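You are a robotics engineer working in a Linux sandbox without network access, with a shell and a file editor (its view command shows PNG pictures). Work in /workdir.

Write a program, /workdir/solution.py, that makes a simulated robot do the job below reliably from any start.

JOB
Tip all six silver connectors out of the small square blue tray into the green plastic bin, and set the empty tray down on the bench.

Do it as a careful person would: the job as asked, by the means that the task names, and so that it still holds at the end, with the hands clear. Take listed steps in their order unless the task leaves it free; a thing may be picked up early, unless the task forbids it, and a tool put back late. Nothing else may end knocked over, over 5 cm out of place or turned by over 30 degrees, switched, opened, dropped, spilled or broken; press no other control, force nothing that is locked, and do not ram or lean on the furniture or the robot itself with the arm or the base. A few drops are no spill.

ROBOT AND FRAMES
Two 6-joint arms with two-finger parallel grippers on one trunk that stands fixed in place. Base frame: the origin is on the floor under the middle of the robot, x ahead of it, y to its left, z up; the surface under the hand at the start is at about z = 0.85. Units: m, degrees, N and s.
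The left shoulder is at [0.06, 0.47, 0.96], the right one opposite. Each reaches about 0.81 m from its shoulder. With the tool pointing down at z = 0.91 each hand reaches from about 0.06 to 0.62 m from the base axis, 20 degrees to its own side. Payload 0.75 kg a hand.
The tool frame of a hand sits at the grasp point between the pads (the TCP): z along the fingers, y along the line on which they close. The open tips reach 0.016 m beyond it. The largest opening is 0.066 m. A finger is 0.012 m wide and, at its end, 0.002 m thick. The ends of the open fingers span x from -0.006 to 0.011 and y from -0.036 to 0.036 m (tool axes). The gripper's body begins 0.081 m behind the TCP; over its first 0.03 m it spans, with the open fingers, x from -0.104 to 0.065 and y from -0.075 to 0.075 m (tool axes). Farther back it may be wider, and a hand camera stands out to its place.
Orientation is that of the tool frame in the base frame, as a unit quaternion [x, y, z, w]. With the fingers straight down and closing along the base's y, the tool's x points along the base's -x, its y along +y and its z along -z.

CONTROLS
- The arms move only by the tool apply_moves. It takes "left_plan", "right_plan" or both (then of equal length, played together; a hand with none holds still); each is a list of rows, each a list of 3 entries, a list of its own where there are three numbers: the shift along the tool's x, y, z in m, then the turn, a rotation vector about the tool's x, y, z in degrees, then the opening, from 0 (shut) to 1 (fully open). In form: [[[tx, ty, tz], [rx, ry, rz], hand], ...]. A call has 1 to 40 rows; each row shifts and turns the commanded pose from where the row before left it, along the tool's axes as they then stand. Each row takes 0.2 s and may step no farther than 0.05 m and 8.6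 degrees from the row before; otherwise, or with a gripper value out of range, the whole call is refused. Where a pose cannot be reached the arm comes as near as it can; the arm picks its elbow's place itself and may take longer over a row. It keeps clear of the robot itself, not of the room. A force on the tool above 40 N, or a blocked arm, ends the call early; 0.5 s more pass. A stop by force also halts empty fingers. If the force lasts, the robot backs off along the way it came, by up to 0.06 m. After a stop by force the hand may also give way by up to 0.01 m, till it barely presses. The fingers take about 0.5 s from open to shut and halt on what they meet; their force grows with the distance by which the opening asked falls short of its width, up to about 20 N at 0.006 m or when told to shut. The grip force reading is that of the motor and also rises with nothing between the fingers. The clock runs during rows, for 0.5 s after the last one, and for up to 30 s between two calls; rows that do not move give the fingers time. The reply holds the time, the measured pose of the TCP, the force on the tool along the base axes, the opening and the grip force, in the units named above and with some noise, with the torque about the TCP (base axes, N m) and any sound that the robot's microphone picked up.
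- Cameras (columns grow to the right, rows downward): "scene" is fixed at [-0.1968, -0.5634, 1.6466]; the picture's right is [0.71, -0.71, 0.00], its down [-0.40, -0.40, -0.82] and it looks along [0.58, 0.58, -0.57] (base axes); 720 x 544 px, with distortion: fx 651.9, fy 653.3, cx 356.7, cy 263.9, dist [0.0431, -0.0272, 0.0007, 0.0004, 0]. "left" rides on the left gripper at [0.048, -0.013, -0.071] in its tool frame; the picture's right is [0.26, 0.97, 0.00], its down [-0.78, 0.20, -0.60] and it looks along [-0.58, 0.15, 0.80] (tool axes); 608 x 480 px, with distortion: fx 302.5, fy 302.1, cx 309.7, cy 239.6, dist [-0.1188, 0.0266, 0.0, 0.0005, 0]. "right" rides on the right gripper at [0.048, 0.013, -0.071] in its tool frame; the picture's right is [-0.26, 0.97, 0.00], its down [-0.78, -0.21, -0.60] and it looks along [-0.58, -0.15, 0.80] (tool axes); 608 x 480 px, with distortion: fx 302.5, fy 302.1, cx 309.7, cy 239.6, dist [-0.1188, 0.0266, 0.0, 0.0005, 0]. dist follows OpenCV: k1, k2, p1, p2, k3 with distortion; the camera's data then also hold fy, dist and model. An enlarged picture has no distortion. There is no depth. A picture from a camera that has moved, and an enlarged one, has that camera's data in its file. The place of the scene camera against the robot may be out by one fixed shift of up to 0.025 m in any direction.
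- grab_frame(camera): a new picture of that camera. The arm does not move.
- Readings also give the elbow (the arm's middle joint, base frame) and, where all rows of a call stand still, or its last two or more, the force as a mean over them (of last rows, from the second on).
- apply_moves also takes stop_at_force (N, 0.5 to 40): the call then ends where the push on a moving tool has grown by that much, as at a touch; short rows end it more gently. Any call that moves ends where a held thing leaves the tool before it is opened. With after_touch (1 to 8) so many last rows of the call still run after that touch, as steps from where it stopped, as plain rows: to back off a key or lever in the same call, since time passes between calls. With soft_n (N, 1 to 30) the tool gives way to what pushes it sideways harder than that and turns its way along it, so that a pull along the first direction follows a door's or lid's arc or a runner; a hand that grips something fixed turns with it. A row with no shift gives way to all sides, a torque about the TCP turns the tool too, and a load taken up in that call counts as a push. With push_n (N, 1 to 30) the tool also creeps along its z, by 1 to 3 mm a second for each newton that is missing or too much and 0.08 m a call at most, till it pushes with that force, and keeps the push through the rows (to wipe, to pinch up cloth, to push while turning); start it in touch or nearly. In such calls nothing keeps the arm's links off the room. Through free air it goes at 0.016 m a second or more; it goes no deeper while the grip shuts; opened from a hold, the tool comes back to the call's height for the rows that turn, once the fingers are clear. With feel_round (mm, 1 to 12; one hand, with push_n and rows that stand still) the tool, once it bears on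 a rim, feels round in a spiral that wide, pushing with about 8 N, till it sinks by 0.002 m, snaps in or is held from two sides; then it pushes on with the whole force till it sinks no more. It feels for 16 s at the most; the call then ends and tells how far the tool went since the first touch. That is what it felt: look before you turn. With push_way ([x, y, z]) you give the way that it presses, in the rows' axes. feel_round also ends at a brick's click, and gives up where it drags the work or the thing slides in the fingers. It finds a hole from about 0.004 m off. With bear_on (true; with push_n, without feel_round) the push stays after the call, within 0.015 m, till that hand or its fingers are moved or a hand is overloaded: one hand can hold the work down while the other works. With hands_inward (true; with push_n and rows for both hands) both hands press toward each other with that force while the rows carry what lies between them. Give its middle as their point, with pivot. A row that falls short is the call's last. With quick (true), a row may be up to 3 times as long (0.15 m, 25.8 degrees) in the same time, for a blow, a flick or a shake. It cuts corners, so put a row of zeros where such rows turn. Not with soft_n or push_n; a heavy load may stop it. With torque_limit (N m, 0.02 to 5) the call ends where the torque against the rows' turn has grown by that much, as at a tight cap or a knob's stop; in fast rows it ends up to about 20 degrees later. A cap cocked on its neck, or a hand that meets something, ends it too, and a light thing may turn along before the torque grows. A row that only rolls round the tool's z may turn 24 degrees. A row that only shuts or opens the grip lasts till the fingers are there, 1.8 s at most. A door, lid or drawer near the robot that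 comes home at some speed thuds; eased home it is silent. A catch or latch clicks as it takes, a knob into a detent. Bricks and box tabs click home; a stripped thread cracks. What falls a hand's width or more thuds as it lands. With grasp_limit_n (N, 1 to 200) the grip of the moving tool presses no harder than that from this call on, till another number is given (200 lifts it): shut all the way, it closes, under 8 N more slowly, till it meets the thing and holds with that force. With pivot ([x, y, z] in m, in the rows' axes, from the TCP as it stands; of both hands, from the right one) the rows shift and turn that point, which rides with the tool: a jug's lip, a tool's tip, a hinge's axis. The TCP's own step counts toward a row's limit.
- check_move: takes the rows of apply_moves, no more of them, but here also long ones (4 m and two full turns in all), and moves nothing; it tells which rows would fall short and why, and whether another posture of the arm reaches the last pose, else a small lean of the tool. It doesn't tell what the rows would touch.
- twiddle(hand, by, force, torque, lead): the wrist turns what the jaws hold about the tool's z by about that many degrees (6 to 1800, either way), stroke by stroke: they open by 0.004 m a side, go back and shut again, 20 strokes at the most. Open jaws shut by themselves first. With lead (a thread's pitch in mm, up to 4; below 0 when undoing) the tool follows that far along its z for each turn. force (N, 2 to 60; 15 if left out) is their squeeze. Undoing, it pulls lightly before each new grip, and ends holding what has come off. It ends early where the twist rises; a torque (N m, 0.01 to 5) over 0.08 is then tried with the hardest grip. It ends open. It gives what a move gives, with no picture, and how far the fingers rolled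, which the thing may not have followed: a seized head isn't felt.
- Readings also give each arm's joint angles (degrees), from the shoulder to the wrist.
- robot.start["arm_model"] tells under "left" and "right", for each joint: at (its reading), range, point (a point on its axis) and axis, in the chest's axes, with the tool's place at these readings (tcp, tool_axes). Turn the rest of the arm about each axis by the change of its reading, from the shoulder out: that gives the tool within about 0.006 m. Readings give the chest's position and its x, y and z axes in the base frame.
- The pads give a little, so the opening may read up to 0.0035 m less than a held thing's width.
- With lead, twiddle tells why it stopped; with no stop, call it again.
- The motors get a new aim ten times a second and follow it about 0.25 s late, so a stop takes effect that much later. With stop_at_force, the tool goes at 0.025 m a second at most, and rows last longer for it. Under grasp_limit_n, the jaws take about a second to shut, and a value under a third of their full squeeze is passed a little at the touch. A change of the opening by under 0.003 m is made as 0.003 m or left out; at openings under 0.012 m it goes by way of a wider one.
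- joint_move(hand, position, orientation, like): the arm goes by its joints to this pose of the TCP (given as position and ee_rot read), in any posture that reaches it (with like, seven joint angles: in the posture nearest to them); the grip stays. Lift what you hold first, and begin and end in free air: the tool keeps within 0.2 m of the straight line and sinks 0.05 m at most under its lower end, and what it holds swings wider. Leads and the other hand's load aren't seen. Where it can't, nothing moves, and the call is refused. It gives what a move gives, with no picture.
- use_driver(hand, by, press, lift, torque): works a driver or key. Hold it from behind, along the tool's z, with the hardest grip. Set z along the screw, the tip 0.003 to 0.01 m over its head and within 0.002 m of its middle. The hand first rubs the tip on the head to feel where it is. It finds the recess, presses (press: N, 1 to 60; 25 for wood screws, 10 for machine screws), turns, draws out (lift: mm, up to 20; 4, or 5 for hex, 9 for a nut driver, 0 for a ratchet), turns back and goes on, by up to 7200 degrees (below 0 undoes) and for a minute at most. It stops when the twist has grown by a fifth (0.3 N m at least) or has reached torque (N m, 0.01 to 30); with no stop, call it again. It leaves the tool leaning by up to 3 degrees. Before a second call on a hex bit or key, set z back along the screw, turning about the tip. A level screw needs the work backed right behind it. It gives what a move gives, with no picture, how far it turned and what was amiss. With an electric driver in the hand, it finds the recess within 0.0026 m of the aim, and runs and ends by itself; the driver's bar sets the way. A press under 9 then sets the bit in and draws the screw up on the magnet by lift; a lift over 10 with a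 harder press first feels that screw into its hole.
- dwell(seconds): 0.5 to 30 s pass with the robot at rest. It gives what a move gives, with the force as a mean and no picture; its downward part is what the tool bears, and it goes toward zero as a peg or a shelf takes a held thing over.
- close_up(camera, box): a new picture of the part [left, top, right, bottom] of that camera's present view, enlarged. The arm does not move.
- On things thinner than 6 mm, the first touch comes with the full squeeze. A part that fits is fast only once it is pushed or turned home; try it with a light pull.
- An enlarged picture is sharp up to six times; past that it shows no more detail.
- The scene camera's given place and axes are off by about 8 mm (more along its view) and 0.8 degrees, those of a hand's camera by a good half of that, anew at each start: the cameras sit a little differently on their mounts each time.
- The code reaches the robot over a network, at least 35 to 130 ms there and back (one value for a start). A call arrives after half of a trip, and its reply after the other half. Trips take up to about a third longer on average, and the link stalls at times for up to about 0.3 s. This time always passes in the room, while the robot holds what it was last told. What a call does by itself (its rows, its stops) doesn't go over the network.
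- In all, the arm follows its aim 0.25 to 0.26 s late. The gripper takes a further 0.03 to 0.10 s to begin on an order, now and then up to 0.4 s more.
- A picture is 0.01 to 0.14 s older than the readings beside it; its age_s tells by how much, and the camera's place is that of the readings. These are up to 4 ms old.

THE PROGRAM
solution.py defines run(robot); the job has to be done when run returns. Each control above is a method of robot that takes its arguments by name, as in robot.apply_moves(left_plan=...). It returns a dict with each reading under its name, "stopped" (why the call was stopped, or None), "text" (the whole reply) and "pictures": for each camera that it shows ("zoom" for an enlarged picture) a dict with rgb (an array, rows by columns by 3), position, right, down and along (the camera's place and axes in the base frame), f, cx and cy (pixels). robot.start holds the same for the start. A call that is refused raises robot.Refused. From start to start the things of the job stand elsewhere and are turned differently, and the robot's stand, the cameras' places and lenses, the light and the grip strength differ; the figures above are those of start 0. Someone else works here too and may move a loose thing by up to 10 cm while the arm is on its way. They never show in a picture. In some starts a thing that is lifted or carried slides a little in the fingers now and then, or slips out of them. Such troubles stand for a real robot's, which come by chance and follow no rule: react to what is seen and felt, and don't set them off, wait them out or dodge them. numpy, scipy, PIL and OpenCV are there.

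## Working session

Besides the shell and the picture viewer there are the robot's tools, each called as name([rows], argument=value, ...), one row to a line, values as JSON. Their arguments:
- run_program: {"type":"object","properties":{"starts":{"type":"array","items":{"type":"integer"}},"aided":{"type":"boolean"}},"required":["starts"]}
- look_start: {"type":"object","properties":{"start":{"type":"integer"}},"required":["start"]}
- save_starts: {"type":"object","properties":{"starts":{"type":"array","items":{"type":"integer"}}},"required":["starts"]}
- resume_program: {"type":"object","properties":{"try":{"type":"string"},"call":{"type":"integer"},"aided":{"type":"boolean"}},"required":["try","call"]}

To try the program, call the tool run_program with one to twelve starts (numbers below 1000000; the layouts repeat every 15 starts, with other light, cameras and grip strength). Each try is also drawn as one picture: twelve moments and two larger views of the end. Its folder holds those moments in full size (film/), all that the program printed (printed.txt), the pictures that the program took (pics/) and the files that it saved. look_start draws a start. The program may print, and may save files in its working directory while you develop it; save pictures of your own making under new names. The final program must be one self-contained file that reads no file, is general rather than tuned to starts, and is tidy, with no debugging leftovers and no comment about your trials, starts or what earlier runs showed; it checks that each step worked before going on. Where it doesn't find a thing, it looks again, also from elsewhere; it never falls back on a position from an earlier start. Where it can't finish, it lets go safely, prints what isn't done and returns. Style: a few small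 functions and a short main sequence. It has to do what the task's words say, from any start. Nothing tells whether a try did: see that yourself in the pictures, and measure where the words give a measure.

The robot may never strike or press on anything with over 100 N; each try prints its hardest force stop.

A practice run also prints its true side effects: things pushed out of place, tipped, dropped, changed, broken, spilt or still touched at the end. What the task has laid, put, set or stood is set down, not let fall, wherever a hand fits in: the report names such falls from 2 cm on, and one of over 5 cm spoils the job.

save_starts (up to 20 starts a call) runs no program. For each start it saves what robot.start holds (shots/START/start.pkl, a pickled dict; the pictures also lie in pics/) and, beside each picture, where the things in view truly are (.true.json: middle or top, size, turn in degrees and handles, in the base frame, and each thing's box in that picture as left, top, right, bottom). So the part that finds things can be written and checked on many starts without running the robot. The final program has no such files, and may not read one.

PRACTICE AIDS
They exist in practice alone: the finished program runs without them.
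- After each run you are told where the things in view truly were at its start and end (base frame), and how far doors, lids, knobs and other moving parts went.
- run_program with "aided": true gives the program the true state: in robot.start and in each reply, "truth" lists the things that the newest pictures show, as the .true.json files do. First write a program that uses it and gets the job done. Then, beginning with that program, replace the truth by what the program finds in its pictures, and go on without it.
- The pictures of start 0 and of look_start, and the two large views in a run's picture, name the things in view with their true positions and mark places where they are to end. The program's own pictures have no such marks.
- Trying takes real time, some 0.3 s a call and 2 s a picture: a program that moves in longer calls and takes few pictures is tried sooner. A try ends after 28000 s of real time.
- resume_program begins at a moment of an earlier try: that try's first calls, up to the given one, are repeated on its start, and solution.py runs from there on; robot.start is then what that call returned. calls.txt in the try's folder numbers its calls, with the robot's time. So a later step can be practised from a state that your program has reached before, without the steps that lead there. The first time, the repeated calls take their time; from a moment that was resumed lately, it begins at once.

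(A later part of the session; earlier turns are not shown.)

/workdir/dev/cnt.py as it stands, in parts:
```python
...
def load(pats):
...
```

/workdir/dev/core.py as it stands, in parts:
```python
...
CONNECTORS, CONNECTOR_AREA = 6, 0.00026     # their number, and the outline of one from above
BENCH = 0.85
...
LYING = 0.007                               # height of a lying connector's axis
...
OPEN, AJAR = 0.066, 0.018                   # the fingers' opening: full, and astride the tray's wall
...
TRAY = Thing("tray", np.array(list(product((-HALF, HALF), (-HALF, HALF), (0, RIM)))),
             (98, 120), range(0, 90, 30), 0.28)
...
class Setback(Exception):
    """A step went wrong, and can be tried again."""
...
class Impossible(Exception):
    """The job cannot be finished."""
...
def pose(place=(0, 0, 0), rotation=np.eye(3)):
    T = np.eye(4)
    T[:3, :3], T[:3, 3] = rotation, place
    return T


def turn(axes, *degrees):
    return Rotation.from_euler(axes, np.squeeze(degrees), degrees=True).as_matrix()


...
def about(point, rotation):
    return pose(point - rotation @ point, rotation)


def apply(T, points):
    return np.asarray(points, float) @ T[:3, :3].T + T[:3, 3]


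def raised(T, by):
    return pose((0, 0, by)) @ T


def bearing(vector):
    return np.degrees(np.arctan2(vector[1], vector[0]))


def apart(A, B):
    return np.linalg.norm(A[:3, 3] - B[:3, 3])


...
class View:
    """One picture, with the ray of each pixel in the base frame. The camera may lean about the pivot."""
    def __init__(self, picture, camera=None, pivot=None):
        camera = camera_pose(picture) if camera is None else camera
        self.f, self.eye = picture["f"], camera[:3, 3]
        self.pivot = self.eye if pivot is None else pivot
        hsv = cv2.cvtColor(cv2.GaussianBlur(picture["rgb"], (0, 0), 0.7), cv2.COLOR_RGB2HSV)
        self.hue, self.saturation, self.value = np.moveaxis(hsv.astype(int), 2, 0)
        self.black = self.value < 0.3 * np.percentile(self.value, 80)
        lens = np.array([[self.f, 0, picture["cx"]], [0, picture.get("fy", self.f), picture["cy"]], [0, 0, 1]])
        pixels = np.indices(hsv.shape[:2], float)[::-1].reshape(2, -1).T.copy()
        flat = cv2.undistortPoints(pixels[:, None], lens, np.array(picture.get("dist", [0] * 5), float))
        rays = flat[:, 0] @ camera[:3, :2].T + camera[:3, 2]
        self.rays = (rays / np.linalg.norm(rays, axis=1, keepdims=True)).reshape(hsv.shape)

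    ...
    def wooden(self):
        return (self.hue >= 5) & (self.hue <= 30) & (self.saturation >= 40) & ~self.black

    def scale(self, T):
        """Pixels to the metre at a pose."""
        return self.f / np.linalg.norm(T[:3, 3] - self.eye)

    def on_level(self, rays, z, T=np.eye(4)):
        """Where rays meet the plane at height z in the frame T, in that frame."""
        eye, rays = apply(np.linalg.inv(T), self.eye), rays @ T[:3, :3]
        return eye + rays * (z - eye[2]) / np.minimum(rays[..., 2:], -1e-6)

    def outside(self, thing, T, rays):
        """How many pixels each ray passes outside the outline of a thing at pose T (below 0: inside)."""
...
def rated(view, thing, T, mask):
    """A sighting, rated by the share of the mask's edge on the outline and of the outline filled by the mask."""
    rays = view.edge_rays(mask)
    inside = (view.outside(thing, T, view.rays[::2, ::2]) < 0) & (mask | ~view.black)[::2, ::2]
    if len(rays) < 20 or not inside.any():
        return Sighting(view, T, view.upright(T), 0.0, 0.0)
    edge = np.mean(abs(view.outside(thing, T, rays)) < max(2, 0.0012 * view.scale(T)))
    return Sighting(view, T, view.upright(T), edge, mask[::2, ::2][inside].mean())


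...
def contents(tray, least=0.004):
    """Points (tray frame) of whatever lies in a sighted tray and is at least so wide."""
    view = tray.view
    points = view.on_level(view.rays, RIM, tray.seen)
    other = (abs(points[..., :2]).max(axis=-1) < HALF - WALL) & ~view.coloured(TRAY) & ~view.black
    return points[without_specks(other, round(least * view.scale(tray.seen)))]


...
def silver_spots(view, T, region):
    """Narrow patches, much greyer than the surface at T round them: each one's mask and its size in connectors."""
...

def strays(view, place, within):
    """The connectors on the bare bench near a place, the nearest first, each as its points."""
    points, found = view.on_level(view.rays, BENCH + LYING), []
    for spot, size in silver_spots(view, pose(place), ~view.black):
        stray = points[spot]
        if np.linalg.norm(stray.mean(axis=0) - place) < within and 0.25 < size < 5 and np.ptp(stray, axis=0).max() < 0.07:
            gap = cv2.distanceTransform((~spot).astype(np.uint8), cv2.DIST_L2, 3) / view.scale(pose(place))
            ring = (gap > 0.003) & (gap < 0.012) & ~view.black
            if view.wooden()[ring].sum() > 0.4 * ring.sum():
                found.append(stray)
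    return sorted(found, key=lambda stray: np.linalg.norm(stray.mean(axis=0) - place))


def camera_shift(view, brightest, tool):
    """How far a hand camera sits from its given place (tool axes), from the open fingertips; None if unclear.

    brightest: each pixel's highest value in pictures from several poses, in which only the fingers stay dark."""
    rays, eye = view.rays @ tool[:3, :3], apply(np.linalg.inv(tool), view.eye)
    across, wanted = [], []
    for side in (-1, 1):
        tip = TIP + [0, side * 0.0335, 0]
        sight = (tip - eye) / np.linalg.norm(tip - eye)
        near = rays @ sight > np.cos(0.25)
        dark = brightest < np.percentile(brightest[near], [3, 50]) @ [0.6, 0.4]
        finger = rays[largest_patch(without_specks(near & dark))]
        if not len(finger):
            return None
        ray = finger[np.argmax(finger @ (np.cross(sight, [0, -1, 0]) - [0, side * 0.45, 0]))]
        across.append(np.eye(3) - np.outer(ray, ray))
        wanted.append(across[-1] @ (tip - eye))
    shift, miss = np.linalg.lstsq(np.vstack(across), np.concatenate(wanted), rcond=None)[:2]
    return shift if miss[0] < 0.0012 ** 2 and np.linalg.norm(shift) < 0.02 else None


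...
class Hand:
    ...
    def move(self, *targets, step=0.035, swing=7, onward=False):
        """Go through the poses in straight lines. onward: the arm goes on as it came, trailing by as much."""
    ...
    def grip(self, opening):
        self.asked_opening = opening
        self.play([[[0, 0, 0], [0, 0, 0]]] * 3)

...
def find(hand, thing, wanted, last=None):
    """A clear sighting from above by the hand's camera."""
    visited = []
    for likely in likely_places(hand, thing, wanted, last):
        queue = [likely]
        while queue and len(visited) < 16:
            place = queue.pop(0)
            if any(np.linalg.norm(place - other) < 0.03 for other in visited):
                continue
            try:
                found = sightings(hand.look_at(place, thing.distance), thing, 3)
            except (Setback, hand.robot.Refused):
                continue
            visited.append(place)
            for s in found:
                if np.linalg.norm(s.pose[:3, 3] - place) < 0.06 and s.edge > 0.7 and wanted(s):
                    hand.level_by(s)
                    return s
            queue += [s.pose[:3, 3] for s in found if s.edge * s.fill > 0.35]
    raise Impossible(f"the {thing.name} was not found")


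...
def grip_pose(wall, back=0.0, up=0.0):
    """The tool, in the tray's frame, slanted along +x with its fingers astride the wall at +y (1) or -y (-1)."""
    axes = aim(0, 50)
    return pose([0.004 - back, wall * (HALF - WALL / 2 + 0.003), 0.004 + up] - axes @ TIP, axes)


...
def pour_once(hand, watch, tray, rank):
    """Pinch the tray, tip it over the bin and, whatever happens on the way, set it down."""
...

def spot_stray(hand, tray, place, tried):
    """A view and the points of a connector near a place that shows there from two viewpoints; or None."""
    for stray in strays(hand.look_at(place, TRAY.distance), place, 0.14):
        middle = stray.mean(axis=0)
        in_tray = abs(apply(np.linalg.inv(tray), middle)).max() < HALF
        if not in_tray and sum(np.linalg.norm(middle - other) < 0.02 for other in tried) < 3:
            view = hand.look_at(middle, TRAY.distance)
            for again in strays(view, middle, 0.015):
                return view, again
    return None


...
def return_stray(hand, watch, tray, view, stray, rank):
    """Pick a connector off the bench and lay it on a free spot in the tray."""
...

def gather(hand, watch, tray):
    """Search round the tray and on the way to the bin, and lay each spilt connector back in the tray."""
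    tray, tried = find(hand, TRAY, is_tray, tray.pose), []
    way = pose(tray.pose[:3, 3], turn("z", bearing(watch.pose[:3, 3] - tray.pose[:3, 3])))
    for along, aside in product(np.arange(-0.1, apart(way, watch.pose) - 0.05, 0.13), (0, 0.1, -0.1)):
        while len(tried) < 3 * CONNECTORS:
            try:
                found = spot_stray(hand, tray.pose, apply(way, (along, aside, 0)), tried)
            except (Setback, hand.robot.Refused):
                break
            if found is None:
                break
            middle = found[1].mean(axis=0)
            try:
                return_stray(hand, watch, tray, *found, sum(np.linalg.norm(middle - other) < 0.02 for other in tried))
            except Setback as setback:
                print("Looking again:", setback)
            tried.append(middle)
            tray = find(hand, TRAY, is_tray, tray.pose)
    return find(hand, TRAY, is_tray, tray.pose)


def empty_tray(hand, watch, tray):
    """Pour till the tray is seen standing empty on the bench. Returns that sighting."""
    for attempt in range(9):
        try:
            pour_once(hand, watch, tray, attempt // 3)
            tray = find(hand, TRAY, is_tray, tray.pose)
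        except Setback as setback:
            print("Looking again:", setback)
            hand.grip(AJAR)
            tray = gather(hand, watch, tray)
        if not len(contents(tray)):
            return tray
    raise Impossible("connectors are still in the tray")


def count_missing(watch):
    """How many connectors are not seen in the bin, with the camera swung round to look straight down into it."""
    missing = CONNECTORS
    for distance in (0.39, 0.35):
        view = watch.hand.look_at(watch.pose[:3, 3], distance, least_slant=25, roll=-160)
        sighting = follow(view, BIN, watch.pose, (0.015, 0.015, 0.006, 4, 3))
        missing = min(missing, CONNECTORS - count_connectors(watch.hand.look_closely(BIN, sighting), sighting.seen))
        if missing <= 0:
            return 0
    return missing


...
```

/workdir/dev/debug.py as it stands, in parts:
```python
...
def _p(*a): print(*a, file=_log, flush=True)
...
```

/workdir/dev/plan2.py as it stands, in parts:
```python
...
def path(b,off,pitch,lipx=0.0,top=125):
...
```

View /workdir/dev/zm.png

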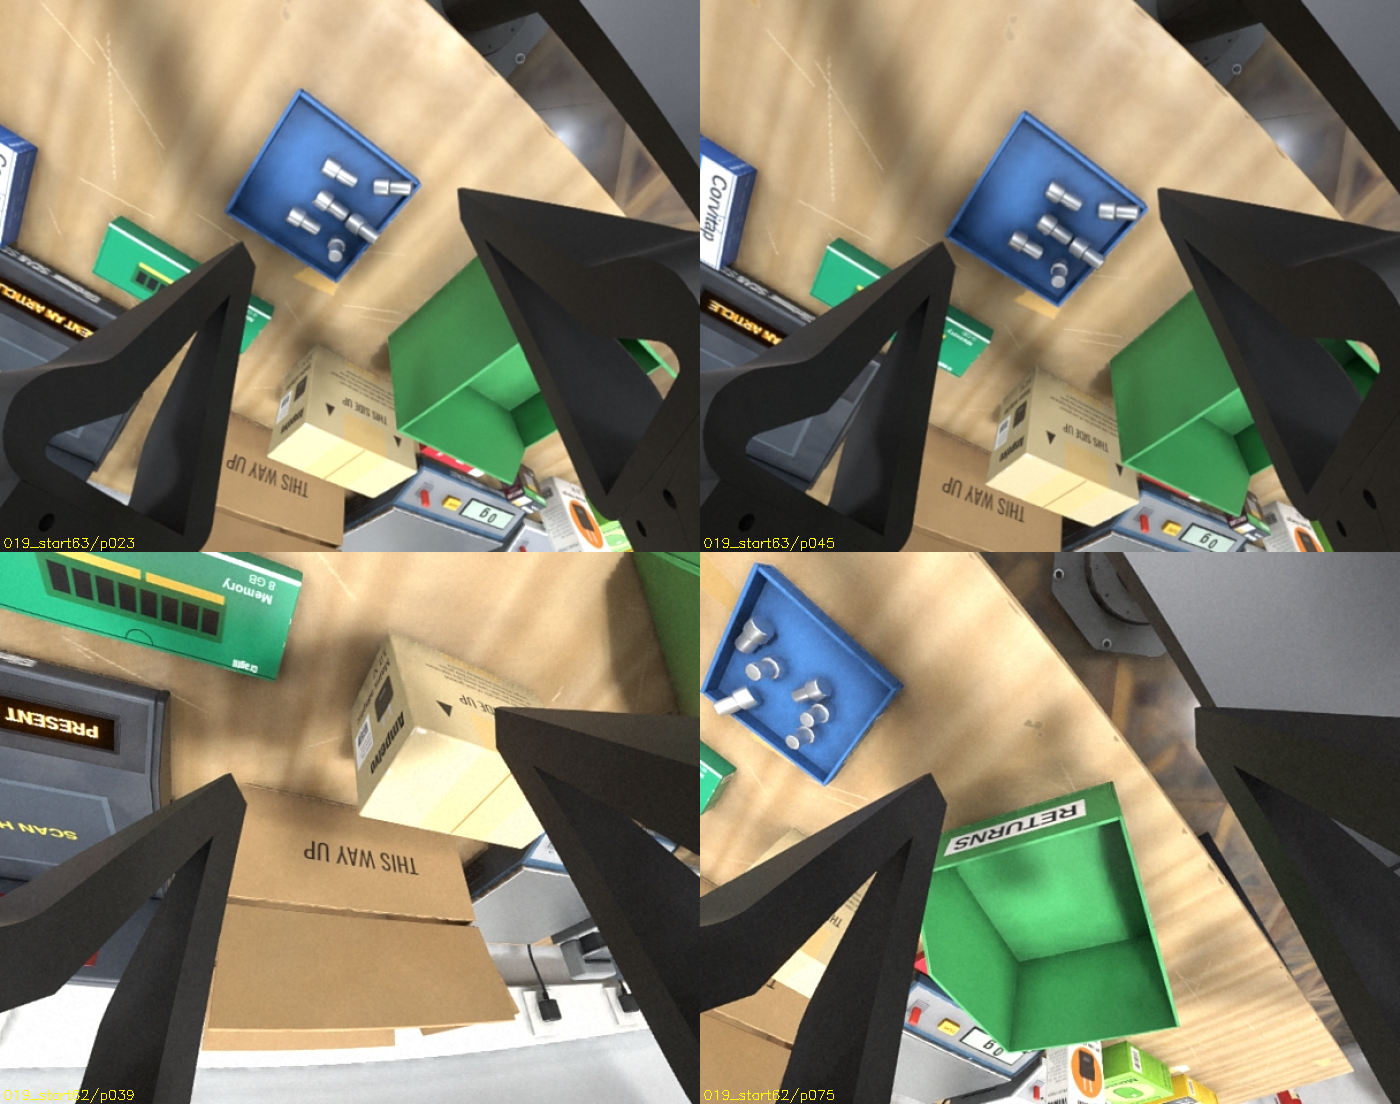

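```bash
cd /workdir; cat > dev/st2.py <<'E'
import sys,glob,pickle,cv2,numpy as np,os,re
sys.path.insert(0,'/workdir/dev')
from core import *
from multiprocessing import Pool
np.set_printoptions(precision=2,suppress=True,linewidth=200)
def job(f):
    p,t=pickle.load(open(f,'rb')); v=View(p); out=[]
    C=[np.array(x['centre']) for x in t if x['name']=='camera connector' and x['centre'][2]<0.8645]
    points=v.on_level(v.rays,BENCH+LYING); c=points[215,310]
    hue=cv2.cvtColor(cv2.GaussianBlur(p['rgb'],(0,0),0.7).astype(np.float32),cv2.COLOR_RGB2HSV)[...,0]/2
    w=v.wooden(); near=w&(np.linalg.norm(points-c,axis=-1)<0.2)
    bh,bv,bs=np.median(hue[near]),np.median(v.value[near]),np.median(v.saturation[near])
    for spot,size in silver_spots(v,pose(c),~v.black):
        s=points[spot]; m=s.mean(0)
        if np.linalg.norm(m-c)<0.2 and 0.25<size<5 and np.ptp(s,axis=0).max()<0.07:
            gap=cv2.distanceTransform((~spot).astype(np.uint8),cv2.DIST_L2,3)/v.scale(pose(c))
            ring=(gap>0.003)&(gap<0.012)&~v.black
            if w[ring].sum()>0.4*ring.sum():
                true=min([np.linalg.norm((x-m)[:2]) for x in C]+[1])<0.025
                r=ring&w
                out.append((true,f[14:-4],m[:2],size,np.median(hue[r])-bh,np.median(v.value[r])/bv,np.percentile(v.value[spot],90)/bv,np.percentile(v.value[spot],90)/np.percentile(v.value[spot],10)))
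    return out
if __name__=='__main__':
    fs=[]
    for d in sorted(glob.glob('/workdir/runs/'+sys.argv[1]+'_*')):
        fs+=[f'{d}/p{int(l.split()[0]):03d}.pkl' for l in open(d+'/log.txt') if re.search('PIC right (find|spot_stray|find_stray)',l)]
    R=sum(Pool(2).map(job,fs),[])
    pickle.dump(R,open('/workdir/dev/st2.pkl','wb'))
    for name,sel in (('true',[r for r in R if r[0]]),('far',[r for r in R if not r[0] and r[2][0]>0.42]),('near',[r for r in R if not r[0] and r[2][0]<=0.42])):
        A=np.array([r[3:] for r in sel]); print(name,len(A),'size dhue ringval spotval contrast'); print(np.percentile(A,[0,10,50,90,100],axis=0))
    for r in R:
        if not r[0] and abs(r[4])<2.5 and r[5]>0.55: print(r[1],r[2],np.array(r[3:]))
E
python dev/st2.py '01[5789]' 2>&1 | tail -70
```

```text
019_start61/p025 [ 0.48 -0.07] [0.28 0.29 0.61 1.07 1.7 ]
019_start61/p027 [0.2 0. ] [ 0.61 -0.37  1.14  0.44  1.17]
019_start61/p027 [0.2  0.08] [2.1  0.37 1.09 1.25 1.96]
019_start61/p031 [ 0.19 -0.13] [ 2.08 -0.6   1.09  0.46  1.34]
019_start61/p031 [ 0.19 -0.06] [ 0.57 -0.14  1.06  0.37  1.2 ]
019_start61/p037 [0.57 0.03] [0.91 1.75 0.81 1.1  1.45]
019_start61/p039 [0.56 0.03] [1.99 2.37 1.01 1.27 1.5 ]
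019_start61/p041 [ 0.2  -0.01] [ 0.71 -0.6   1.14  0.44  1.21]
019_start61/p043 [0.57 0.03] [0.8  1.75 0.8  1.09 1.51]
019_start61/p045 [0.56 0.03] [1.89 2.35 1.02 1.27 1.46]
019_start61/p047 [ 0.2  -0.01] [ 0.56 -0.57  1.13  0.44  1.13]
019_start61/p047 [0.2  0.06] [1.99 0.27 1.1  1.24 2.04]
019_start61/p049 [0.57 0.03] [0.89 1.74 0.81 1.07 1.39]
019_start61/p051 [0.56 0.03] [1.86 2.36 1.01 1.26 1.47]
019_start61/p053 [ 0.2  -0.01] [ 0.81 -0.64  1.14  0.44  1.25]
019_start61/p053 [0.2  0.06] [1.93 0.27 1.1  1.3  2.1 ]
019_start61/p055 [0.57 0.03] [0.88 1.71 0.8  1.09 1.38]
019_start61/p057 [0.2  0.01] [ 0.99 -0.31  1.15  0.46  1.26]
019_start61/p057 [0.2  0.08] [2.68 0.34 1.1  1.18 1.85]
019_start61/p065 [ 0.2  -0.01] [ 0.58 -0.62  1.14  0.44  1.15]
019_start61/p065 [0.2  0.06] [2.05 0.29 1.11 1.23 1.99]
019_start61/p091 [ 0.2  -0.01] [ 0.72 -0.67  1.14  0.46  1.07]
019_start62/p031 [ 0.65 -0.31] [0.35 1.52 0.79 1.01 1.63]
019_start62/p031 [ 0.65 -0.3 ] [0.42 2.21 0.79 0.98 1.82]
019_start62/p031 [ 0.61 -0.06] [1.48 2.06 0.64 0.9  1.48]
019_start62/p031 [ 0.65 -0.27] [0.68 1.91 0.79 1.   1.81]
019_start62/p033 [ 0.23 -0.06] [1.18 0.   0.97 0.52 1.33]
019_start62/p033 [ 0.23 -0.03] [ 0.61 -0.74  0.71  0.5   1.13]
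019_start62/p037 [ 0.61 -0.09] [0.71 1.88 0.72 0.91 1.3 ]
019_start62/p046 [ 0.23 -0.07] [0.89 0.28 0.96 0.51 1.23]
019_start62/p048 [ 0.61 -0.08] [0.67 1.92 0.72 0.91 1.3 ]
019_start62/p050 [ 0.6  -0.08] [1.77 2.44 0.75 0.99 1.45]
019_start62/p057 [ 0.23 -0.07] [ 1.01 -0.07  0.99  0.5   1.22]
019_start62/p057 [ 0.52 -0.17] [0.3  0.5  0.58 1.08 1.66]
019_start62/p059 [ 0.61 -0.08] [0.79 1.67 0.73 0.93 1.32]
019_start62/p061 [ 0.6  -0.07] [1.95 2.32 0.77 1.02 1.46]
019_start62/p069 [ 0.51 -0.3 ] [ 0.58 -0.04  0.86  1.03  1.21]
019_start62/p071 [ 0.61 -0.08] [0.81 1.86 0.71 0.93 1.32]
019_start62/p075 [0.2  0.11] [ 0.63 -2.47  0.63  0.56  1.2 ]
019_start62/p077 [0.19 0.12] [ 0.31 -0.99  0.63  0.43  1.13]
019_start62/p077 [0.19 0.17] [ 0.32 -1.44  0.61  0.52  1.11]
019_start62/p077 [0.22 0.22] [ 0.61 -0.24  1.06  0.55  1.45]
019_start62/p079 [0.19 0.12] [ 0.27 -0.89  0.63  0.42  1.07]
019_start62/p079 [0.19 0.16] [ 0.34 -1.1   0.62  0.54  1.14]
019_start62/p079 [0.22 0.22] [ 0.64 -0.17  1.06  0.57  1.52]
019_start62/p081 [0.19 0.14] [ 0.27 -1.2   0.62  0.43  1.06]
019_start62/p081 [0.19 0.18] [ 0.32 -1.63  0.62  0.55  1.14]
019_start62/p085 [ 0.23 -0.07] [ 1.63 -0.04  0.96  0.5   1.41]
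019_start62/p085 [ 0.52 -0.17] [0.27 0.14 0.58 1.01 1.54]
019_start63/p023 [ 0.52 -0.05] [0.25 0.58 0.65 1.06 1.7 ]
019_start63/p035 [0.63 0.04] [0.95 2.22 0.83 1.07 1.33]
019_start63/p043 [0.62 0.03] [0.6  0.46 1.09 1.25 1.35]
019_start63/p054 [0.63 0.04] [1.12 2.04 0.89 1.12 1.35]
019_start64/p027 [ 0.39 -0.06] [ 0.47 -0.61  0.69  0.61  1.06]
019_start64/p031 [ 0.39 -0.38] [ 0.47 -0.74  0.85  0.7   1.05]
019_start64/p031 [ 0.4  -0.28] [ 0.36 -1.47  0.81  0.6   1.12]
019_start64/p031 [ 0.39 -0.23] [ 0.8  -0.99  0.85  0.69  1.17]
019_start64/p031 [ 0.38 -0.11] [ 0.44 -0.77  0.77  0.73  1.07]
019_start64/p033 [ 0.35 -0.29] [ 0.95 -1.97  0.77  0.66  1.11]
019_start64/p035 [ 0.35 -0.27] [ 1.01 -2.    0.73  0.61  1.09]
019_start64/p039 [ 0.4  -0.16] [ 0.43 -0.44  0.84  0.56  1.11]
019_start64/p039 [ 0.39 -0.04] [ 0.27 -1.09  0.63  0.59  1.03]
019_start64/p041 [ 0.29 -0.25] [ 0.59 -1.43  0.57  0.48  1.14]
019_start64/p041 [ 0.36 -0.22] [ 0.95 -2.02  0.68  0.55  1.13]
019_start64/p043 [ 0.38 -0.2 ] [ 1.02 -2.08  0.68  0.53  1.13]
019_start64/p045 [ 0.34 -0.24] [ 0.97 -1.88  0.7   0.6   1.12]
019_start64/p051 [ 0.34 -0.14] [ 1.28 -2.    0.73  0.6   1.16]
019_start64/p053 [0.72 0.21] [1.23 0.   0.84 0.79 2.  ]
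019_start64/p055 [ 0.4  -0.06] [ 0.33 -0.47  0.69  0.6   1.03]
019_start64/p081 [ 0.39 -0.06] [ 0.43 -0.87  0.67  0.59  1.04]
```

```bash
cd /workdir; python - <<'E'
import pickle,numpy as np
np.set_printoptions(precision=2,suppress=True,linewidth=200)
R=pickle.load(open('dev/st2.pkl','rb'))
for name,sel in (('true',[r for r in R if r[0]]),('false',[r for r in R if not r[0]])):
    A=np.array([r[3:] for r in sel]); print(name,len(A),'size dhue ringval spotval contrast'); print(np.percentile(A,[0,10,50,90,100],axis=0))
for r in R:
    if r[0]: print(r[1],r[2],np.array(r[3:]))
E
```

```text
true 43 size dhue ringval spotval contrast
[[ 0.28 -0.46  0.65  0.86  1.46]
 [ 0.73 -0.32  0.7   1.09  1.5 ]
 [ 1.03  0.15  0.92  1.15  1.59]
 [ 1.53  0.35  0.96  1.27  1.94]
 [ 2.58  0.59  1.01  1.33  2.35]]
false 125 size dhue ringval spotval contrast
[[ 0.25 -3.39  0.39  0.34  1.  ]
 [ 0.3  -1.56  0.61  0.44  1.09]
 [ 0.67  0.27  0.8   0.85  1.34]
 [ 1.78  2.37  1.12  1.17  1.89]
 [ 2.68  7.52  1.4   1.3   2.81]]
017_start43/p037 [ 0.38 -0.1 ] [1.39 0.14 0.8  1.15 2.25]
017_start43/p037 [ 0.43 -0.08] [1.16 0.06 0.68 1.09 1.76]
017_start43/p039 [ 0.38 -0.1 ] [ 1.24 -0.08  0.95  1.12  2.35]
017_start43/p039 [ 0.43 -0.09] [1.02 0.17 0.91 1.14 1.58]
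017_start43/p065 [ 0.38 -0.1 ] [ 1.13 -0.16  0.94  1.1   1.97]
017_start43/p065 [ 0.43 -0.09] [1.1  0.22 0.95 1.14 1.7 ]
018_start43/p025 [ 0.41 -0.02] [1.02 0.07 0.91 1.18 1.55]
018_start43/p025 [0.38 0.02] [0.78 0.15 0.9  1.2  1.68]
018_start43/p025 [ 0.44 -0.01] [0.92 0.29 0.89 1.13 1.61]
018_start43/p025 [0.44 0.08] [0.81 0.52 0.91 1.16 1.51]
018_start43/p040 [ 0.41 -0.02] [1.03 0.19 0.89 1.17 1.52]
018_start43/p040 [ 0.44 -0.01] [0.9  0.34 0.96 1.12 1.5 ]
018_start43/p066 [ 0.44 -0.01] [0.85 0.35 0.93 1.09 1.51]
018_start43/p079 [ 0.42 -0.02] [0.28 0.34 0.82 1.16 1.51]
018_start43/p079 [ 0.44 -0.01] [0.86 0.29 0.94 1.1  1.52]
018_start43/p081 [ 0.35 -0.01] [ 1.23 -0.45  0.96  1.21  1.53]
018_start43/p081 [0.38 0.02] [ 1.45 -0.07  0.93  1.26  1.64]
018_start43/p081 [ 0.41 -0.02] [ 1.55 -0.19  0.73  1.18  1.85]
018_start43/p081 [ 0.44 -0.01] [ 1.33 -0.01  0.77  1.05  1.78]
018_start43/p081 [0.44 0.08] [1.01 0.36 0.94 1.18 1.51]
018_start43/p095 [ 0.41 -0.02] [0.36 0.35 0.83 1.16 1.53]
018_start43/p095 [ 0.44 -0.01] [0.81 0.35 0.95 1.11 1.47]
018_start43/p097 [ 0.41 -0.02] [0.36 0.31 0.83 1.19 1.57]
018_start43/p097 [ 0.44 -0.01] [0.82 0.33 0.95 1.12 1.53]
018_start43/p099 [ 0.34 -0.01] [ 0.96 -0.32  0.95  1.12  1.47]
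018_start43/p099 [ 0.41 -0.02] [ 1.31 -0.07  0.68  1.08  1.77]
018_start43/p099 [0.38 0.02] [1.16 0.15 0.91 1.22 1.66]
018_start43/p099 [ 0.44 -0.01] [1.11 0.23 0.76 1.07 1.85]
018_start43/p099 [0.44 0.08] [0.8  0.46 0.93 1.15 1.47]
018_start43/p118 [0.38 0.02] [0.82 0.24 0.92 1.19 1.6 ]
018_start43/p118 [ 0.41 -0.02] [0.85 0.19 0.93 1.18 1.56]
018_start43/p118 [ 0.44 -0.01] [0.68 0.35 0.99 1.1  1.59]
018_start43/p120 [ 0.41 -0.02] [ 1.44 -0.3   1.01  1.32  1.58]
018_start43/p120 [ 0.44 -0.01] [1.17 0.04 0.98 1.22 1.58]
018_start43/p122 [ 0.35 -0.01] [ 0.97 -0.45  0.66  0.86  1.46]
018_start43/p122 [ 0.41 -0.02] [ 1.31 -0.23  0.65  1.12  2.02]
018_start43/p122 [0.38 0.02] [1.13 0.2  0.87 1.26 1.82]
018_start43/p122 [ 0.44 -0.01] [1.07 0.12 0.69 1.02 2.12]
018_start43/p122 [0.44 0.08] [0.72 0.59 0.92 1.11 1.51]
018_start43/p124 [0.38 0.02] [ 2.45 -0.46  0.93  1.31  1.71]
018_start43/p124 [ 0.41 -0.02] [ 2.58 -0.39  0.94  1.33  1.59]
018_start43/p124 [ 0.44 -0.01] [ 2.12 -0.12  0.9   1.28  1.66]
018_start43/p124 [0.44 0.08] [1.69 0.11 0.93 1.29 1.61]
```

```bash
cd /workdir; python - <<'E'
s=open('dev/core.py').read()
def rep(a,b):
    global s
    assert s.count(a)==1,(s.count(a),a)
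    s=s.replace(a,b)
rep('''        hsv = cv2.cvtColor(cv2.GaussianBlur(picture["rgb"], (0, 0), 0.7), cv2.COLOR_RGB2HSV)
        self.hue, self.saturation, self.value = np.moveaxis(hsv.astype(int), 2, 0)
''','''        hsv = cv2.cvtColor(cv2.GaussianBlur(picture["rgb"].astype(np.float32), (0, 0), 0.7), cv2.COLOR_RGB2HSV)
        self.hue, self.saturation, self.value = np.moveaxis(hsv * [0.5, 255, 1], 2, 0)
''')
rep('''    edge = np.mean(abs(view.outside(thing, T, rays)) < max(2, 0.0012 * view.scale(T)))
''','''    miss = view.outside(thing, T, rays) / view.scale(T)
    notch = miss < -0.008       # where something lies across the rim
    edge = np.sum(abs(miss) < max(2 / view.scale(T), 0.0012)) / max(20, np.sum(~notch))
''')
rep('''            for s in found:
                if np.linalg.norm(s.pose[:3, 3] - place) < 0.06 and s.edge > 0.7 and wanted(s):
''','''            for s in found:
                known = last is not None and apart(s.pose, last) < 0.18 and s.fill > 0.72
                if np.linalg.norm(s.pose[:3, 3] - place) < 0.06 and s.edge > 0.7 and (known or wanted(s)):
''')
i=s.index('def strays'); j=s.index('def camera_shift')
s=s[:i]+'''def strays(view, place, within):
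    """The connectors near a place that shine on the bare bench, the nearest first, each as its points."""
    points, wood, found = view.on_level(view.rays, BENCH + LYING), view.wooden(), []
    bench = wood & (np.linalg.norm(points - place, axis=-1) < 0.15)
    for spot, size in silver_spots(view, pose(place), ~view.black):
        stray = points[spot]
        if np.linalg.norm(stray.mean(axis=0) - place) > within or not 0.35 < size < 5:
            continue
        gap = cv2.distanceTransform((~spot).astype(np.uint8), cv2.DIST_L2, 3) / view.scale(pose(place))
        ring = (gap > 0.003) & (gap < 0.012) & ~view.black
        if (np.sum(ring & bench) > 0.4 * ring.sum()
                and abs(np.median(view.hue[ring & bench]) - np.median(view.hue[bench])) < 1.2
                and np.percentile(view.value[spot], 90) > 0.8 * np.median(view.value[bench])):
            found.append(stray)
    return sorted(found, key=lambda stray: np.linalg.norm(stray.mean(axis=0) - place))


'''+s[j:]
rep("place, 0.14):","place, 0.12):")
i=s.index('def gather'); j=s.index('def count_missing')
s=s[:i]+'''def gather(hand, watch, tray, missing):
    """Search round the tray and on the way to the bin, and lay the spilt connectors back in the tray."""
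    way = pose(tray.pose[:3, 3], turn("z", bearing(watch.pose[:3, 3] - tray.pose[:3, 3])))
    offsets = product(np.arange(-0.12, apart(way, watch.pose) - 0.04, 0.1), (0, 0.09, -0.09), [0])
    places, tried = [apply(way, offset) for offset in sorted(offsets, key=lambda o: np.hypot(o[0] - 0.06, 2 * o[1]))], []
    while missing and places and len(tried) < 3 * CONNECTORS:
        found = None
        with suppress(Setback, hand.robot.Refused):
            found = spot_stray(hand, tray.pose, places[0], tried)
        if found is None:
            places.pop(0)
            continue
        view, stray = found
        try:
            return_stray(hand, watch, tray, view, stray, times_tried(stray, tried))
            missing -= 1
        except Setback as setback:
            print("Looking again:", setback)
        tried.append(stray.mean(axis=0))
        tray = find(hand, TRAY, is_tray, tray.pose)
    return tray


def empty_tray(hand, watch, tray):
    """Pour till the tray is seen standing empty on the bench. Returns that sighting."""
    for attempt in range(9):
        try:
            pour_once(hand, watch, tray, attempt // 3)
        except Setback as setback:
            print("Looking again:", setback)
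            hand.grip(AJAR)
        tray = find(hand, TRAY, is_tray, tray.pose)
        if not len(contents(tray)):
            return tray
    raise Impossible("connectors are still in the tray")


'''+s[j:]
rep('''def spot_stray(''','''def times_tried(stray, tried):
    return sum(np.linalg.norm(stray.mean(axis=0) - place) < 0.02 for place in tried)


def spot_stray(''')
rep("sum(np.linalg.norm(middle - other) < 0.02 for other in tried) < 3:","times_tried(stray, tried) < 3:")
rep("        tray = gather(hand, watch, tray)\n","        tray = gather(hand, watch, tray, missing)\n")
open('dev/core.py','w').write(s)
E
cat > dev/stage.py <<'E'

_carry = carry_to_bin
_staged = []
def carry_to_bin(hand, watch, place, wall):
    if not _staged:
        _staged.append(1)
        rng = np.random.default_rng(int(abs(place[0, 3]) * 1e6))
        up = raised(place, rng.uniform(0.09, 0.15)); hand.move(up, step=0.02, swing=5)
        f = rng.uniform(22, 34)
        hand.move(about(up[:3, 3], Rotation.from_rotvec((up @ np.linalg.inv(grip_pose(wall)))[:3, 0] * wall * f, degrees=True).as_matrix()) @ up, swing=8)
        hand.grip(0.006)
        _p('STAGED', round(f, 2), [(x['centre'], x['tilt']) for x in hand.robot.truth if x['name'] in ('camera connector', 'screws tray')])
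        raise Setback('staged drop')
    return _carry(hand, watch, place, wall)
E
cat dev/core.py dev/debug.py dev/stage.py > solution.py; python -c "import solution"; rm -f log.txt
```

```text
(no output)
```

run_program(starts=[61,62,64,65], aided=true)

```text
start 61: the program ran to its end; ended at 87 s after 56 calls; force stops 0; side effects: none; picture: runs/020_start61/film.png
truly, at the start (base frame, m): screws tray middle [0.35, -0.05, 0.858], turned -180.0 degrees; returns bin middle [0.293, 0.222, 0.905], turned 144.0 degrees; camera connector middle [0.375, -0.028, 0.867], turned -180.0 degrees; camera connector middle [0.35, -0.028, 0.867], turned -180.0 degrees; camera connector middle [0.325, -0.028, 0.867], turned -180.0 degrees; camera connector middle [0.375, -0.072, 0.867], turned -180.0 degrees; camera connector middle [0.35, -0.072, 0.867], turned -180.0 degrees; camera connector middle [0.325, -0.072, 0.867], turned -180.0 degrees; hub box middle [0.515, -0.515, 0.865], turned -90.0 degrees; solid state drive box middle [0.507, -0.355, 0.861], turned 0.0 degrees; scan station power switch middle [0.593, -0.365, 0.892], turned to 50.0 degrees (shut 0.0, open 50.0); adapter box middle [0.515, 0.075, 0.899], turned 0.0 degrees; packed stamp middle [0.485, -0.715, 0.883], turned -90.0 degrees; memory stick box middle [0.508, 0.275, 0.858], turned 0.0 degrees; stock terminal 0 key middle [0.631, -0.509, 0.883], slid to -0.0 (shut 0.0, open 0.004); order carton first long flap middle [0.637, 0.06, 1.007], turned to 100.6 degrees (shut 0.0, open 105.0)
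truly, at the end (base frame, m): screws tray middle [0.358, -0.092, 0.858], turned -180.0 degrees; returns bin middle [0.293, 0.222, 0.905], turned 144.0 degrees; camera connector middle [0.347, 0.276, 0.86], turned 120.0 degrees; camera connector middle [0.267, 0.151, 0.86], turned -135.0 degrees; camera connector middle [0.254, 0.145, 0.86], turned -120.0 degrees; camera connector middle [0.207, 0.224, 0.86], turned -52.0 degrees; camera connector middle [0.265, 0.229, 0.86], turned 63.0 degrees; camera connector middle [0.266, 0.175, 0.86], turned 32.0 degrees; hub box middle [0.515, -0.515, 0.865], turned -90.0 degrees; solid state drive box middle [0.507, -0.355, 0.861], turned 0.0 degrees; scan station power switch middle [0.593, -0.365, 0.892], turned to 50.0 degrees (shut 0.0, open 50.0); packed stamp middle [0.485, -0.715, 0.883], turned -90.0 degrees; adapter box middle [0.515, 0.075, 0.899], turned 0.0 degrees; stock terminal 0 key middle [0.631, -0.509, 0.883], slid to -0.0 (shut 0.0, open 0.004); memory stick box middle [0.508, 0.275, 0.858], turned 0.0 degrees; hand scanner scan key middle [0.592, -0.654, 0.883], slid to -0.0 (shut 0.0, open 0.004)
truly, parts that move: scan station power switch turns from 0 (shut) to 50 (open) degrees: 50 at the start, 50 to 50 on the way, 50 at the end; stock terminal 0 key slides from 0 (shut) to 4 (open) mm: -0 at the start, -0 to -0 on the way, -0 at the end; order carton first long flap turns from 0 (shut) to 105 (open) degrees: 100.6 at the start, 100.6 to 100.6 on the way, 100.6 at the end; hand scanner scan key slides from 0 (shut) to 4 (open) mm: -0 at the start, -0 to -0 on the way, -0 at the end; stock terminal 1 key slides from 0 (shut) to 4 (open) mm: -0 at the start, -0 to -0 on the way, -0 at the end; stock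 terminal 2 key slides from 0 (shut) to 4 (open) mm: -0 at the start, -0 to -0 on the way, -0 at the end; order carton second end flap turns from 0 (shut) to 105 (open) degrees: 109.5 at the start, 109.5 to 109.5 on the way, 109.5 at the end; parcel scale power switch turns from 0 (shut) to 50 (open) degrees: 50 at the start, 50 to 50 on the way, 50 at the end
Looking again: staged drop
Done

start 62: the program ran to its end; ended at 339 s after 259 calls; force stops 1, the hardest at 41 N; side effects: none; picture: runs/020_start62/film.png
truly, at the start (base frame, m): screws tray middle [0.4, -0.15, 0.858], turned -180.0 degrees; returns bin middle [0.39, 0.14, 0.905], turned -20.0 degrees; camera connector middle [0.425, -0.128, 0.867], turned -180.0 degrees; camera connector middle [0.4, -0.128, 0.867], turned -180.0 degrees; camera connector middle [0.375, -0.128, 0.867], turned -180.0 degrees; camera connector middle [0.425, -0.172, 0.867], turned -180.0 degrees; camera connector middle [0.4, -0.172, 0.867], turned -180.0 degrees; camera connector middle [0.375, -0.172, 0.867], turned -180.0 degrees; charger box middle [0.565, 0.395, 0.91], turned -86.0 degrees; solid state drive box middle [0.557, -0.455, 0.861], turned 0.0 degrees; mouse box middle [0.57, 0.545, 0.875], turned 0.0 degrees; hub box middle [0.565, -0.615, 0.865], turned -90.0 degrees; battery box middle [0.565, 0.285, 0.877], turned -96.0 degrees; scan station power switch middle [0.643, -0.465, 0.892], turned to 50.0 degrees (shut 0.0, open 50.0)
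truly, at the end (base frame, m): screws tray middle [0.441, -0.325, 0.858], turned 172.0 degrees; returns bin middle [0.389, 0.14, 0.905], turned -21.0 degrees; camera connector middle [0.373, 0.154, 0.86], turned 140.0 degrees; camera connector middle [0.355, 0.159, 0.86], turned -49.0 degrees; camera connector middle [0.426, 0.079, 0.86], turned 10.0 degrees; camera connector middle [0.404, 0.135, 0.86], turned 60.0 degrees; camera connector middle [0.336, 0.159, 0.86], turned -41.0 degrees; camera connector middle [0.401, 0.171, 0.86], turned -178.0 degrees; charger box middle [0.565, 0.395, 0.91], turned -86.0 degrees; solid state drive box middle [0.557, -0.455, 0.861], turned 0.0 degrees; mouse box middle [0.57, 0.545, 0.875], turned 0.0 degrees; hub box middle [0.565, -0.615, 0.865], turned -90.0 degrees; battery box middle [0.565, 0.285, 0.877], turned -96.0 degrees; scan station power switch middle [0.643, -0.465, 0.892], turned to 50.0 degrees (shut 0.0, open 50.0)
truly, parts that move: scan station power switch turns from 0 (shut) to 50 (open) degrees: 50 at the start, 50 to 50 on the way, 50 at the end; parcel scale power switch turns from 0 (shut) to 50 (open) degrees: 50 at the start, 50 to 50 on the way, 50 at the end; parcel scale tare key slides from 0 (shut) to 4 (open) mm: -0 at the start, -0 to -0 on the way, -0 at the end; order carton first long flap turns from 0 (shut) to 105 (open) degrees: 100.6 at the start, 100.6 to 100.6 on the way, 100.6 at the end; order carton second end flap turns from 0 (shut) to 105 (open) degrees: 109.5 at the start, 109.5 to 109.5 on the way, 109.5 at the end; stock terminal 1 key slides from 0 (shut) to 4 (open) mm: -0 at the start, -0 to -0 on the way, -0 at the end; stock terminal 0 key slides from 0 (shut) to 4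 (open) mm: -0 at the start, -0 to -0 on the way, -0 at the end; stock terminal 2 key slides from 0 (shut) to 4 (open) mm: -0 at the start, -0 to -0 on the way, -0 at the end
Looking again: staged drop
Looking again: stopped in row 1 (right hand): the force on the tool passed its limit at 41 N (the readings are from after the stop); the commanded pose is now the measured one
Looking again: the connector is no longer where it was
Looking again: the tray is no longer where it was
Looking again: the tray is no longer where it was
Looking again: the tray is no longer where it was
Done

start 64: the program ran to its end; ended at 278 s after 200 calls; force stops 0; side effects: none; picture: runs/020_start64/film.png
truly, at the start (base frame, m): screws tray middle [0.55, -0.25, 0.858], turned -180.0 degrees; returns bin middle [0.483, 0.092, 0.905], turned 89.0 degrees; camera connector middle [0.575, -0.228, 0.867], turned -180.0 degrees; camera connector middle [0.55, -0.228, 0.867], turned -180.0 degrees; camera connector middle [0.525, -0.228, 0.867], turned -180.0 degrees; camera connector middle [0.575, -0.272, 0.867], turned -180.0 degrees; camera connector middle [0.55, -0.272, 0.867], turned -180.0 degrees; camera connector middle [0.525, -0.272, 0.867], turned -180.0 degrees
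truly, at the end (base frame, m): screws tray middle [0.558, -0.517, 0.858], turned 171.0 degrees; returns bin middle [0.483, 0.091, 0.905], turned 89.0 degrees; camera connector middle [0.45, 0.025, 0.86], turned -128.0 degrees; camera connector middle [0.423, 0.132, 0.86], turned 134.0 degrees; camera connector middle [0.535, 0.118, 0.86], turned 102.0 degrees; camera connector middle [0.531, 0.075, 0.86], turned 38.0 degrees; camera connector middle [0.444, 0.123, 0.86], turned 86.0 degrees; camera connector middle [0.561, 0.017, 0.86], turned -91.0 degrees
truly, parts that move: order carton first long flap turns from 0 (shut) to 105 (open) degrees: 100.6 at the start, 100.6 to 100.6 on the way, 100.6 at the end; order carton second end flap turns from 0 (shut) to 105 (open) degrees: 109.5 at the start, 109.5 to 109.5 on the way, 109.5 at the end; scan station power switch turns from 0 (shut) to 50 (open) degrees: 50 at the start, 50 to 50 on the way, 50 at the end; stock terminal 0 key slides from 0 (shut) to 4 (open) mm: -0 at the start, -0 to -0 on the way, -0 at the end; stock terminal 1 key slides from 0 (shut) to 4 (open) mm: -0 at the start, -0 to -0 on the way, -0 at the end; stock terminal 2 key slides from 0 (shut) to 4 (open) mm: -0 at the start, -0 to -0 on the way, -0 at the end; stock terminal 3 key slides from 0 (shut) to 4 (open) mm: -0 at the start, -0 to -0 on the way, -0 at the end; stock terminal 5 key slides from 0 (shut) to 4 (open) mm: -0 at the start, -0 to -0 on the way, -0 at the end
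Looking again: staged drop
Looking again: the connector is no longer where it was
Done

start 65: the program ran to its end; ended at 243 s after 187 calls; force stops 0; side effects: none; picture: runs/020_start65/film.png
truly, at the start (base frame, m): screws tray middle [0.4, -0.1, 0.858], turned -180.0 degrees; returns bin middle [0.362, 0.12, 0.905], turned 7.0 degrees; camera connector middle [0.425, -0.078, 0.867], turned -180.0 degrees; camera connector middle [0.4, -0.078, 0.867], turned -180.0 degrees; camera connector middle [0.375, -0.078, 0.867], turned -180.0 degrees; camera connector middle [0.425, -0.122, 0.867], turned -180.0 degrees; camera connector middle [0.4, -0.122, 0.867], turned -180.0 degrees; camera connector middle [0.375, -0.122, 0.867], turned -180.0 degrees; charger box middle [0.565, 0.445, 0.91], turned -86.0 degrees; solid state drive box middle [0.557, -0.405, 0.861], turned 0.0 degrees; hub box middle [0.565, -0.565, 0.865], turned -90.0 degrees; battery box middle [0.565, 0.335, 0.877], turned -96.0 degrees; mouse box middle [0.57, 0.595, 0.875], turned 0.0 degrees; scan station power switch middle [0.643, -0.415, 0.892], turned to 50.0 degrees (shut 0.0, open 50.0)
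truly, at the end (base frame, m): screws tray middle [0.425, -0.259, 0.858], turned -175.0 degrees; returns bin middle [0.361, 0.12, 0.905], turned 7.0 degrees; camera connector middle [0.338, 0.084, 0.86], turned 134.0 degrees; camera connector middle [0.428, 0.122, 0.867], turned -28.0 degrees; camera connector middle [0.412, 0.211, 0.86], turned 108.0 degrees; camera connector middle [0.296, 0.19, 0.86], turned 144.0 degrees; camera connector middle [0.301, 0.134, 0.86], turned -63.0 degrees; camera connector middle [0.396, 0.164, 0.86], turned -27.0 degrees; charger box middle [0.565, 0.445, 0.91], turned -86.0 degrees; solid state drive box middle [0.557, -0.405, 0.861], turned 0.0 degrees; hub box middle [0.565, -0.565, 0.865], turned -90.0 degrees; battery box middle [0.565, 0.335, 0.877], turned -96.0 degrees; mouse box middle [0.57, 0.595, 0.875], turned 0.0 degrees; scan station power switch middle [0.643, -0.415, 0.892], turned to 50.0 degrees (shut 0.0, open 50.0)
truly, parts that move: scan station power switch turns from 0 (shut) to 50 (open) degrees: 50 at the start, 50 to 50 on the way, 50 at the end; order carton first long flap turns from 0 (shut) to 105 (open) degrees: 100.6 at the start, 100.6 to 100.6 on the way, 100.6 at the end; order carton second end flap turns from 0 (shut) to 105 (open) degrees: 109.5 at the start, 109.5 to 109.5 on the way, 109.5 at the end; parcel scale power switch turns from 0 (shut) to 50 (open) degrees: 50 at the start, 50 to 50 on the way, 50 at the end; parcel scale tare key slides from 0 (shut) to 4 (open) mm: -0 at the start, -0 to -0 on the way, -0 at the end; stock terminal 1 key slides from 0 (shut) to 4 (open) mm: -0 at the start, -0 to -0 on the way, -0 at the end; stock terminal 0 key slides from 0 (shut) to 4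 (open) mm: -0 at the start, -0 to -0 on the way, -0 at the end; stock terminal 2 key slides from 0 (shut) to 4 (open) mm: -0 at the start, -0 to -0 on the way, -0 at the end
Looking again: staged drop
Done
```

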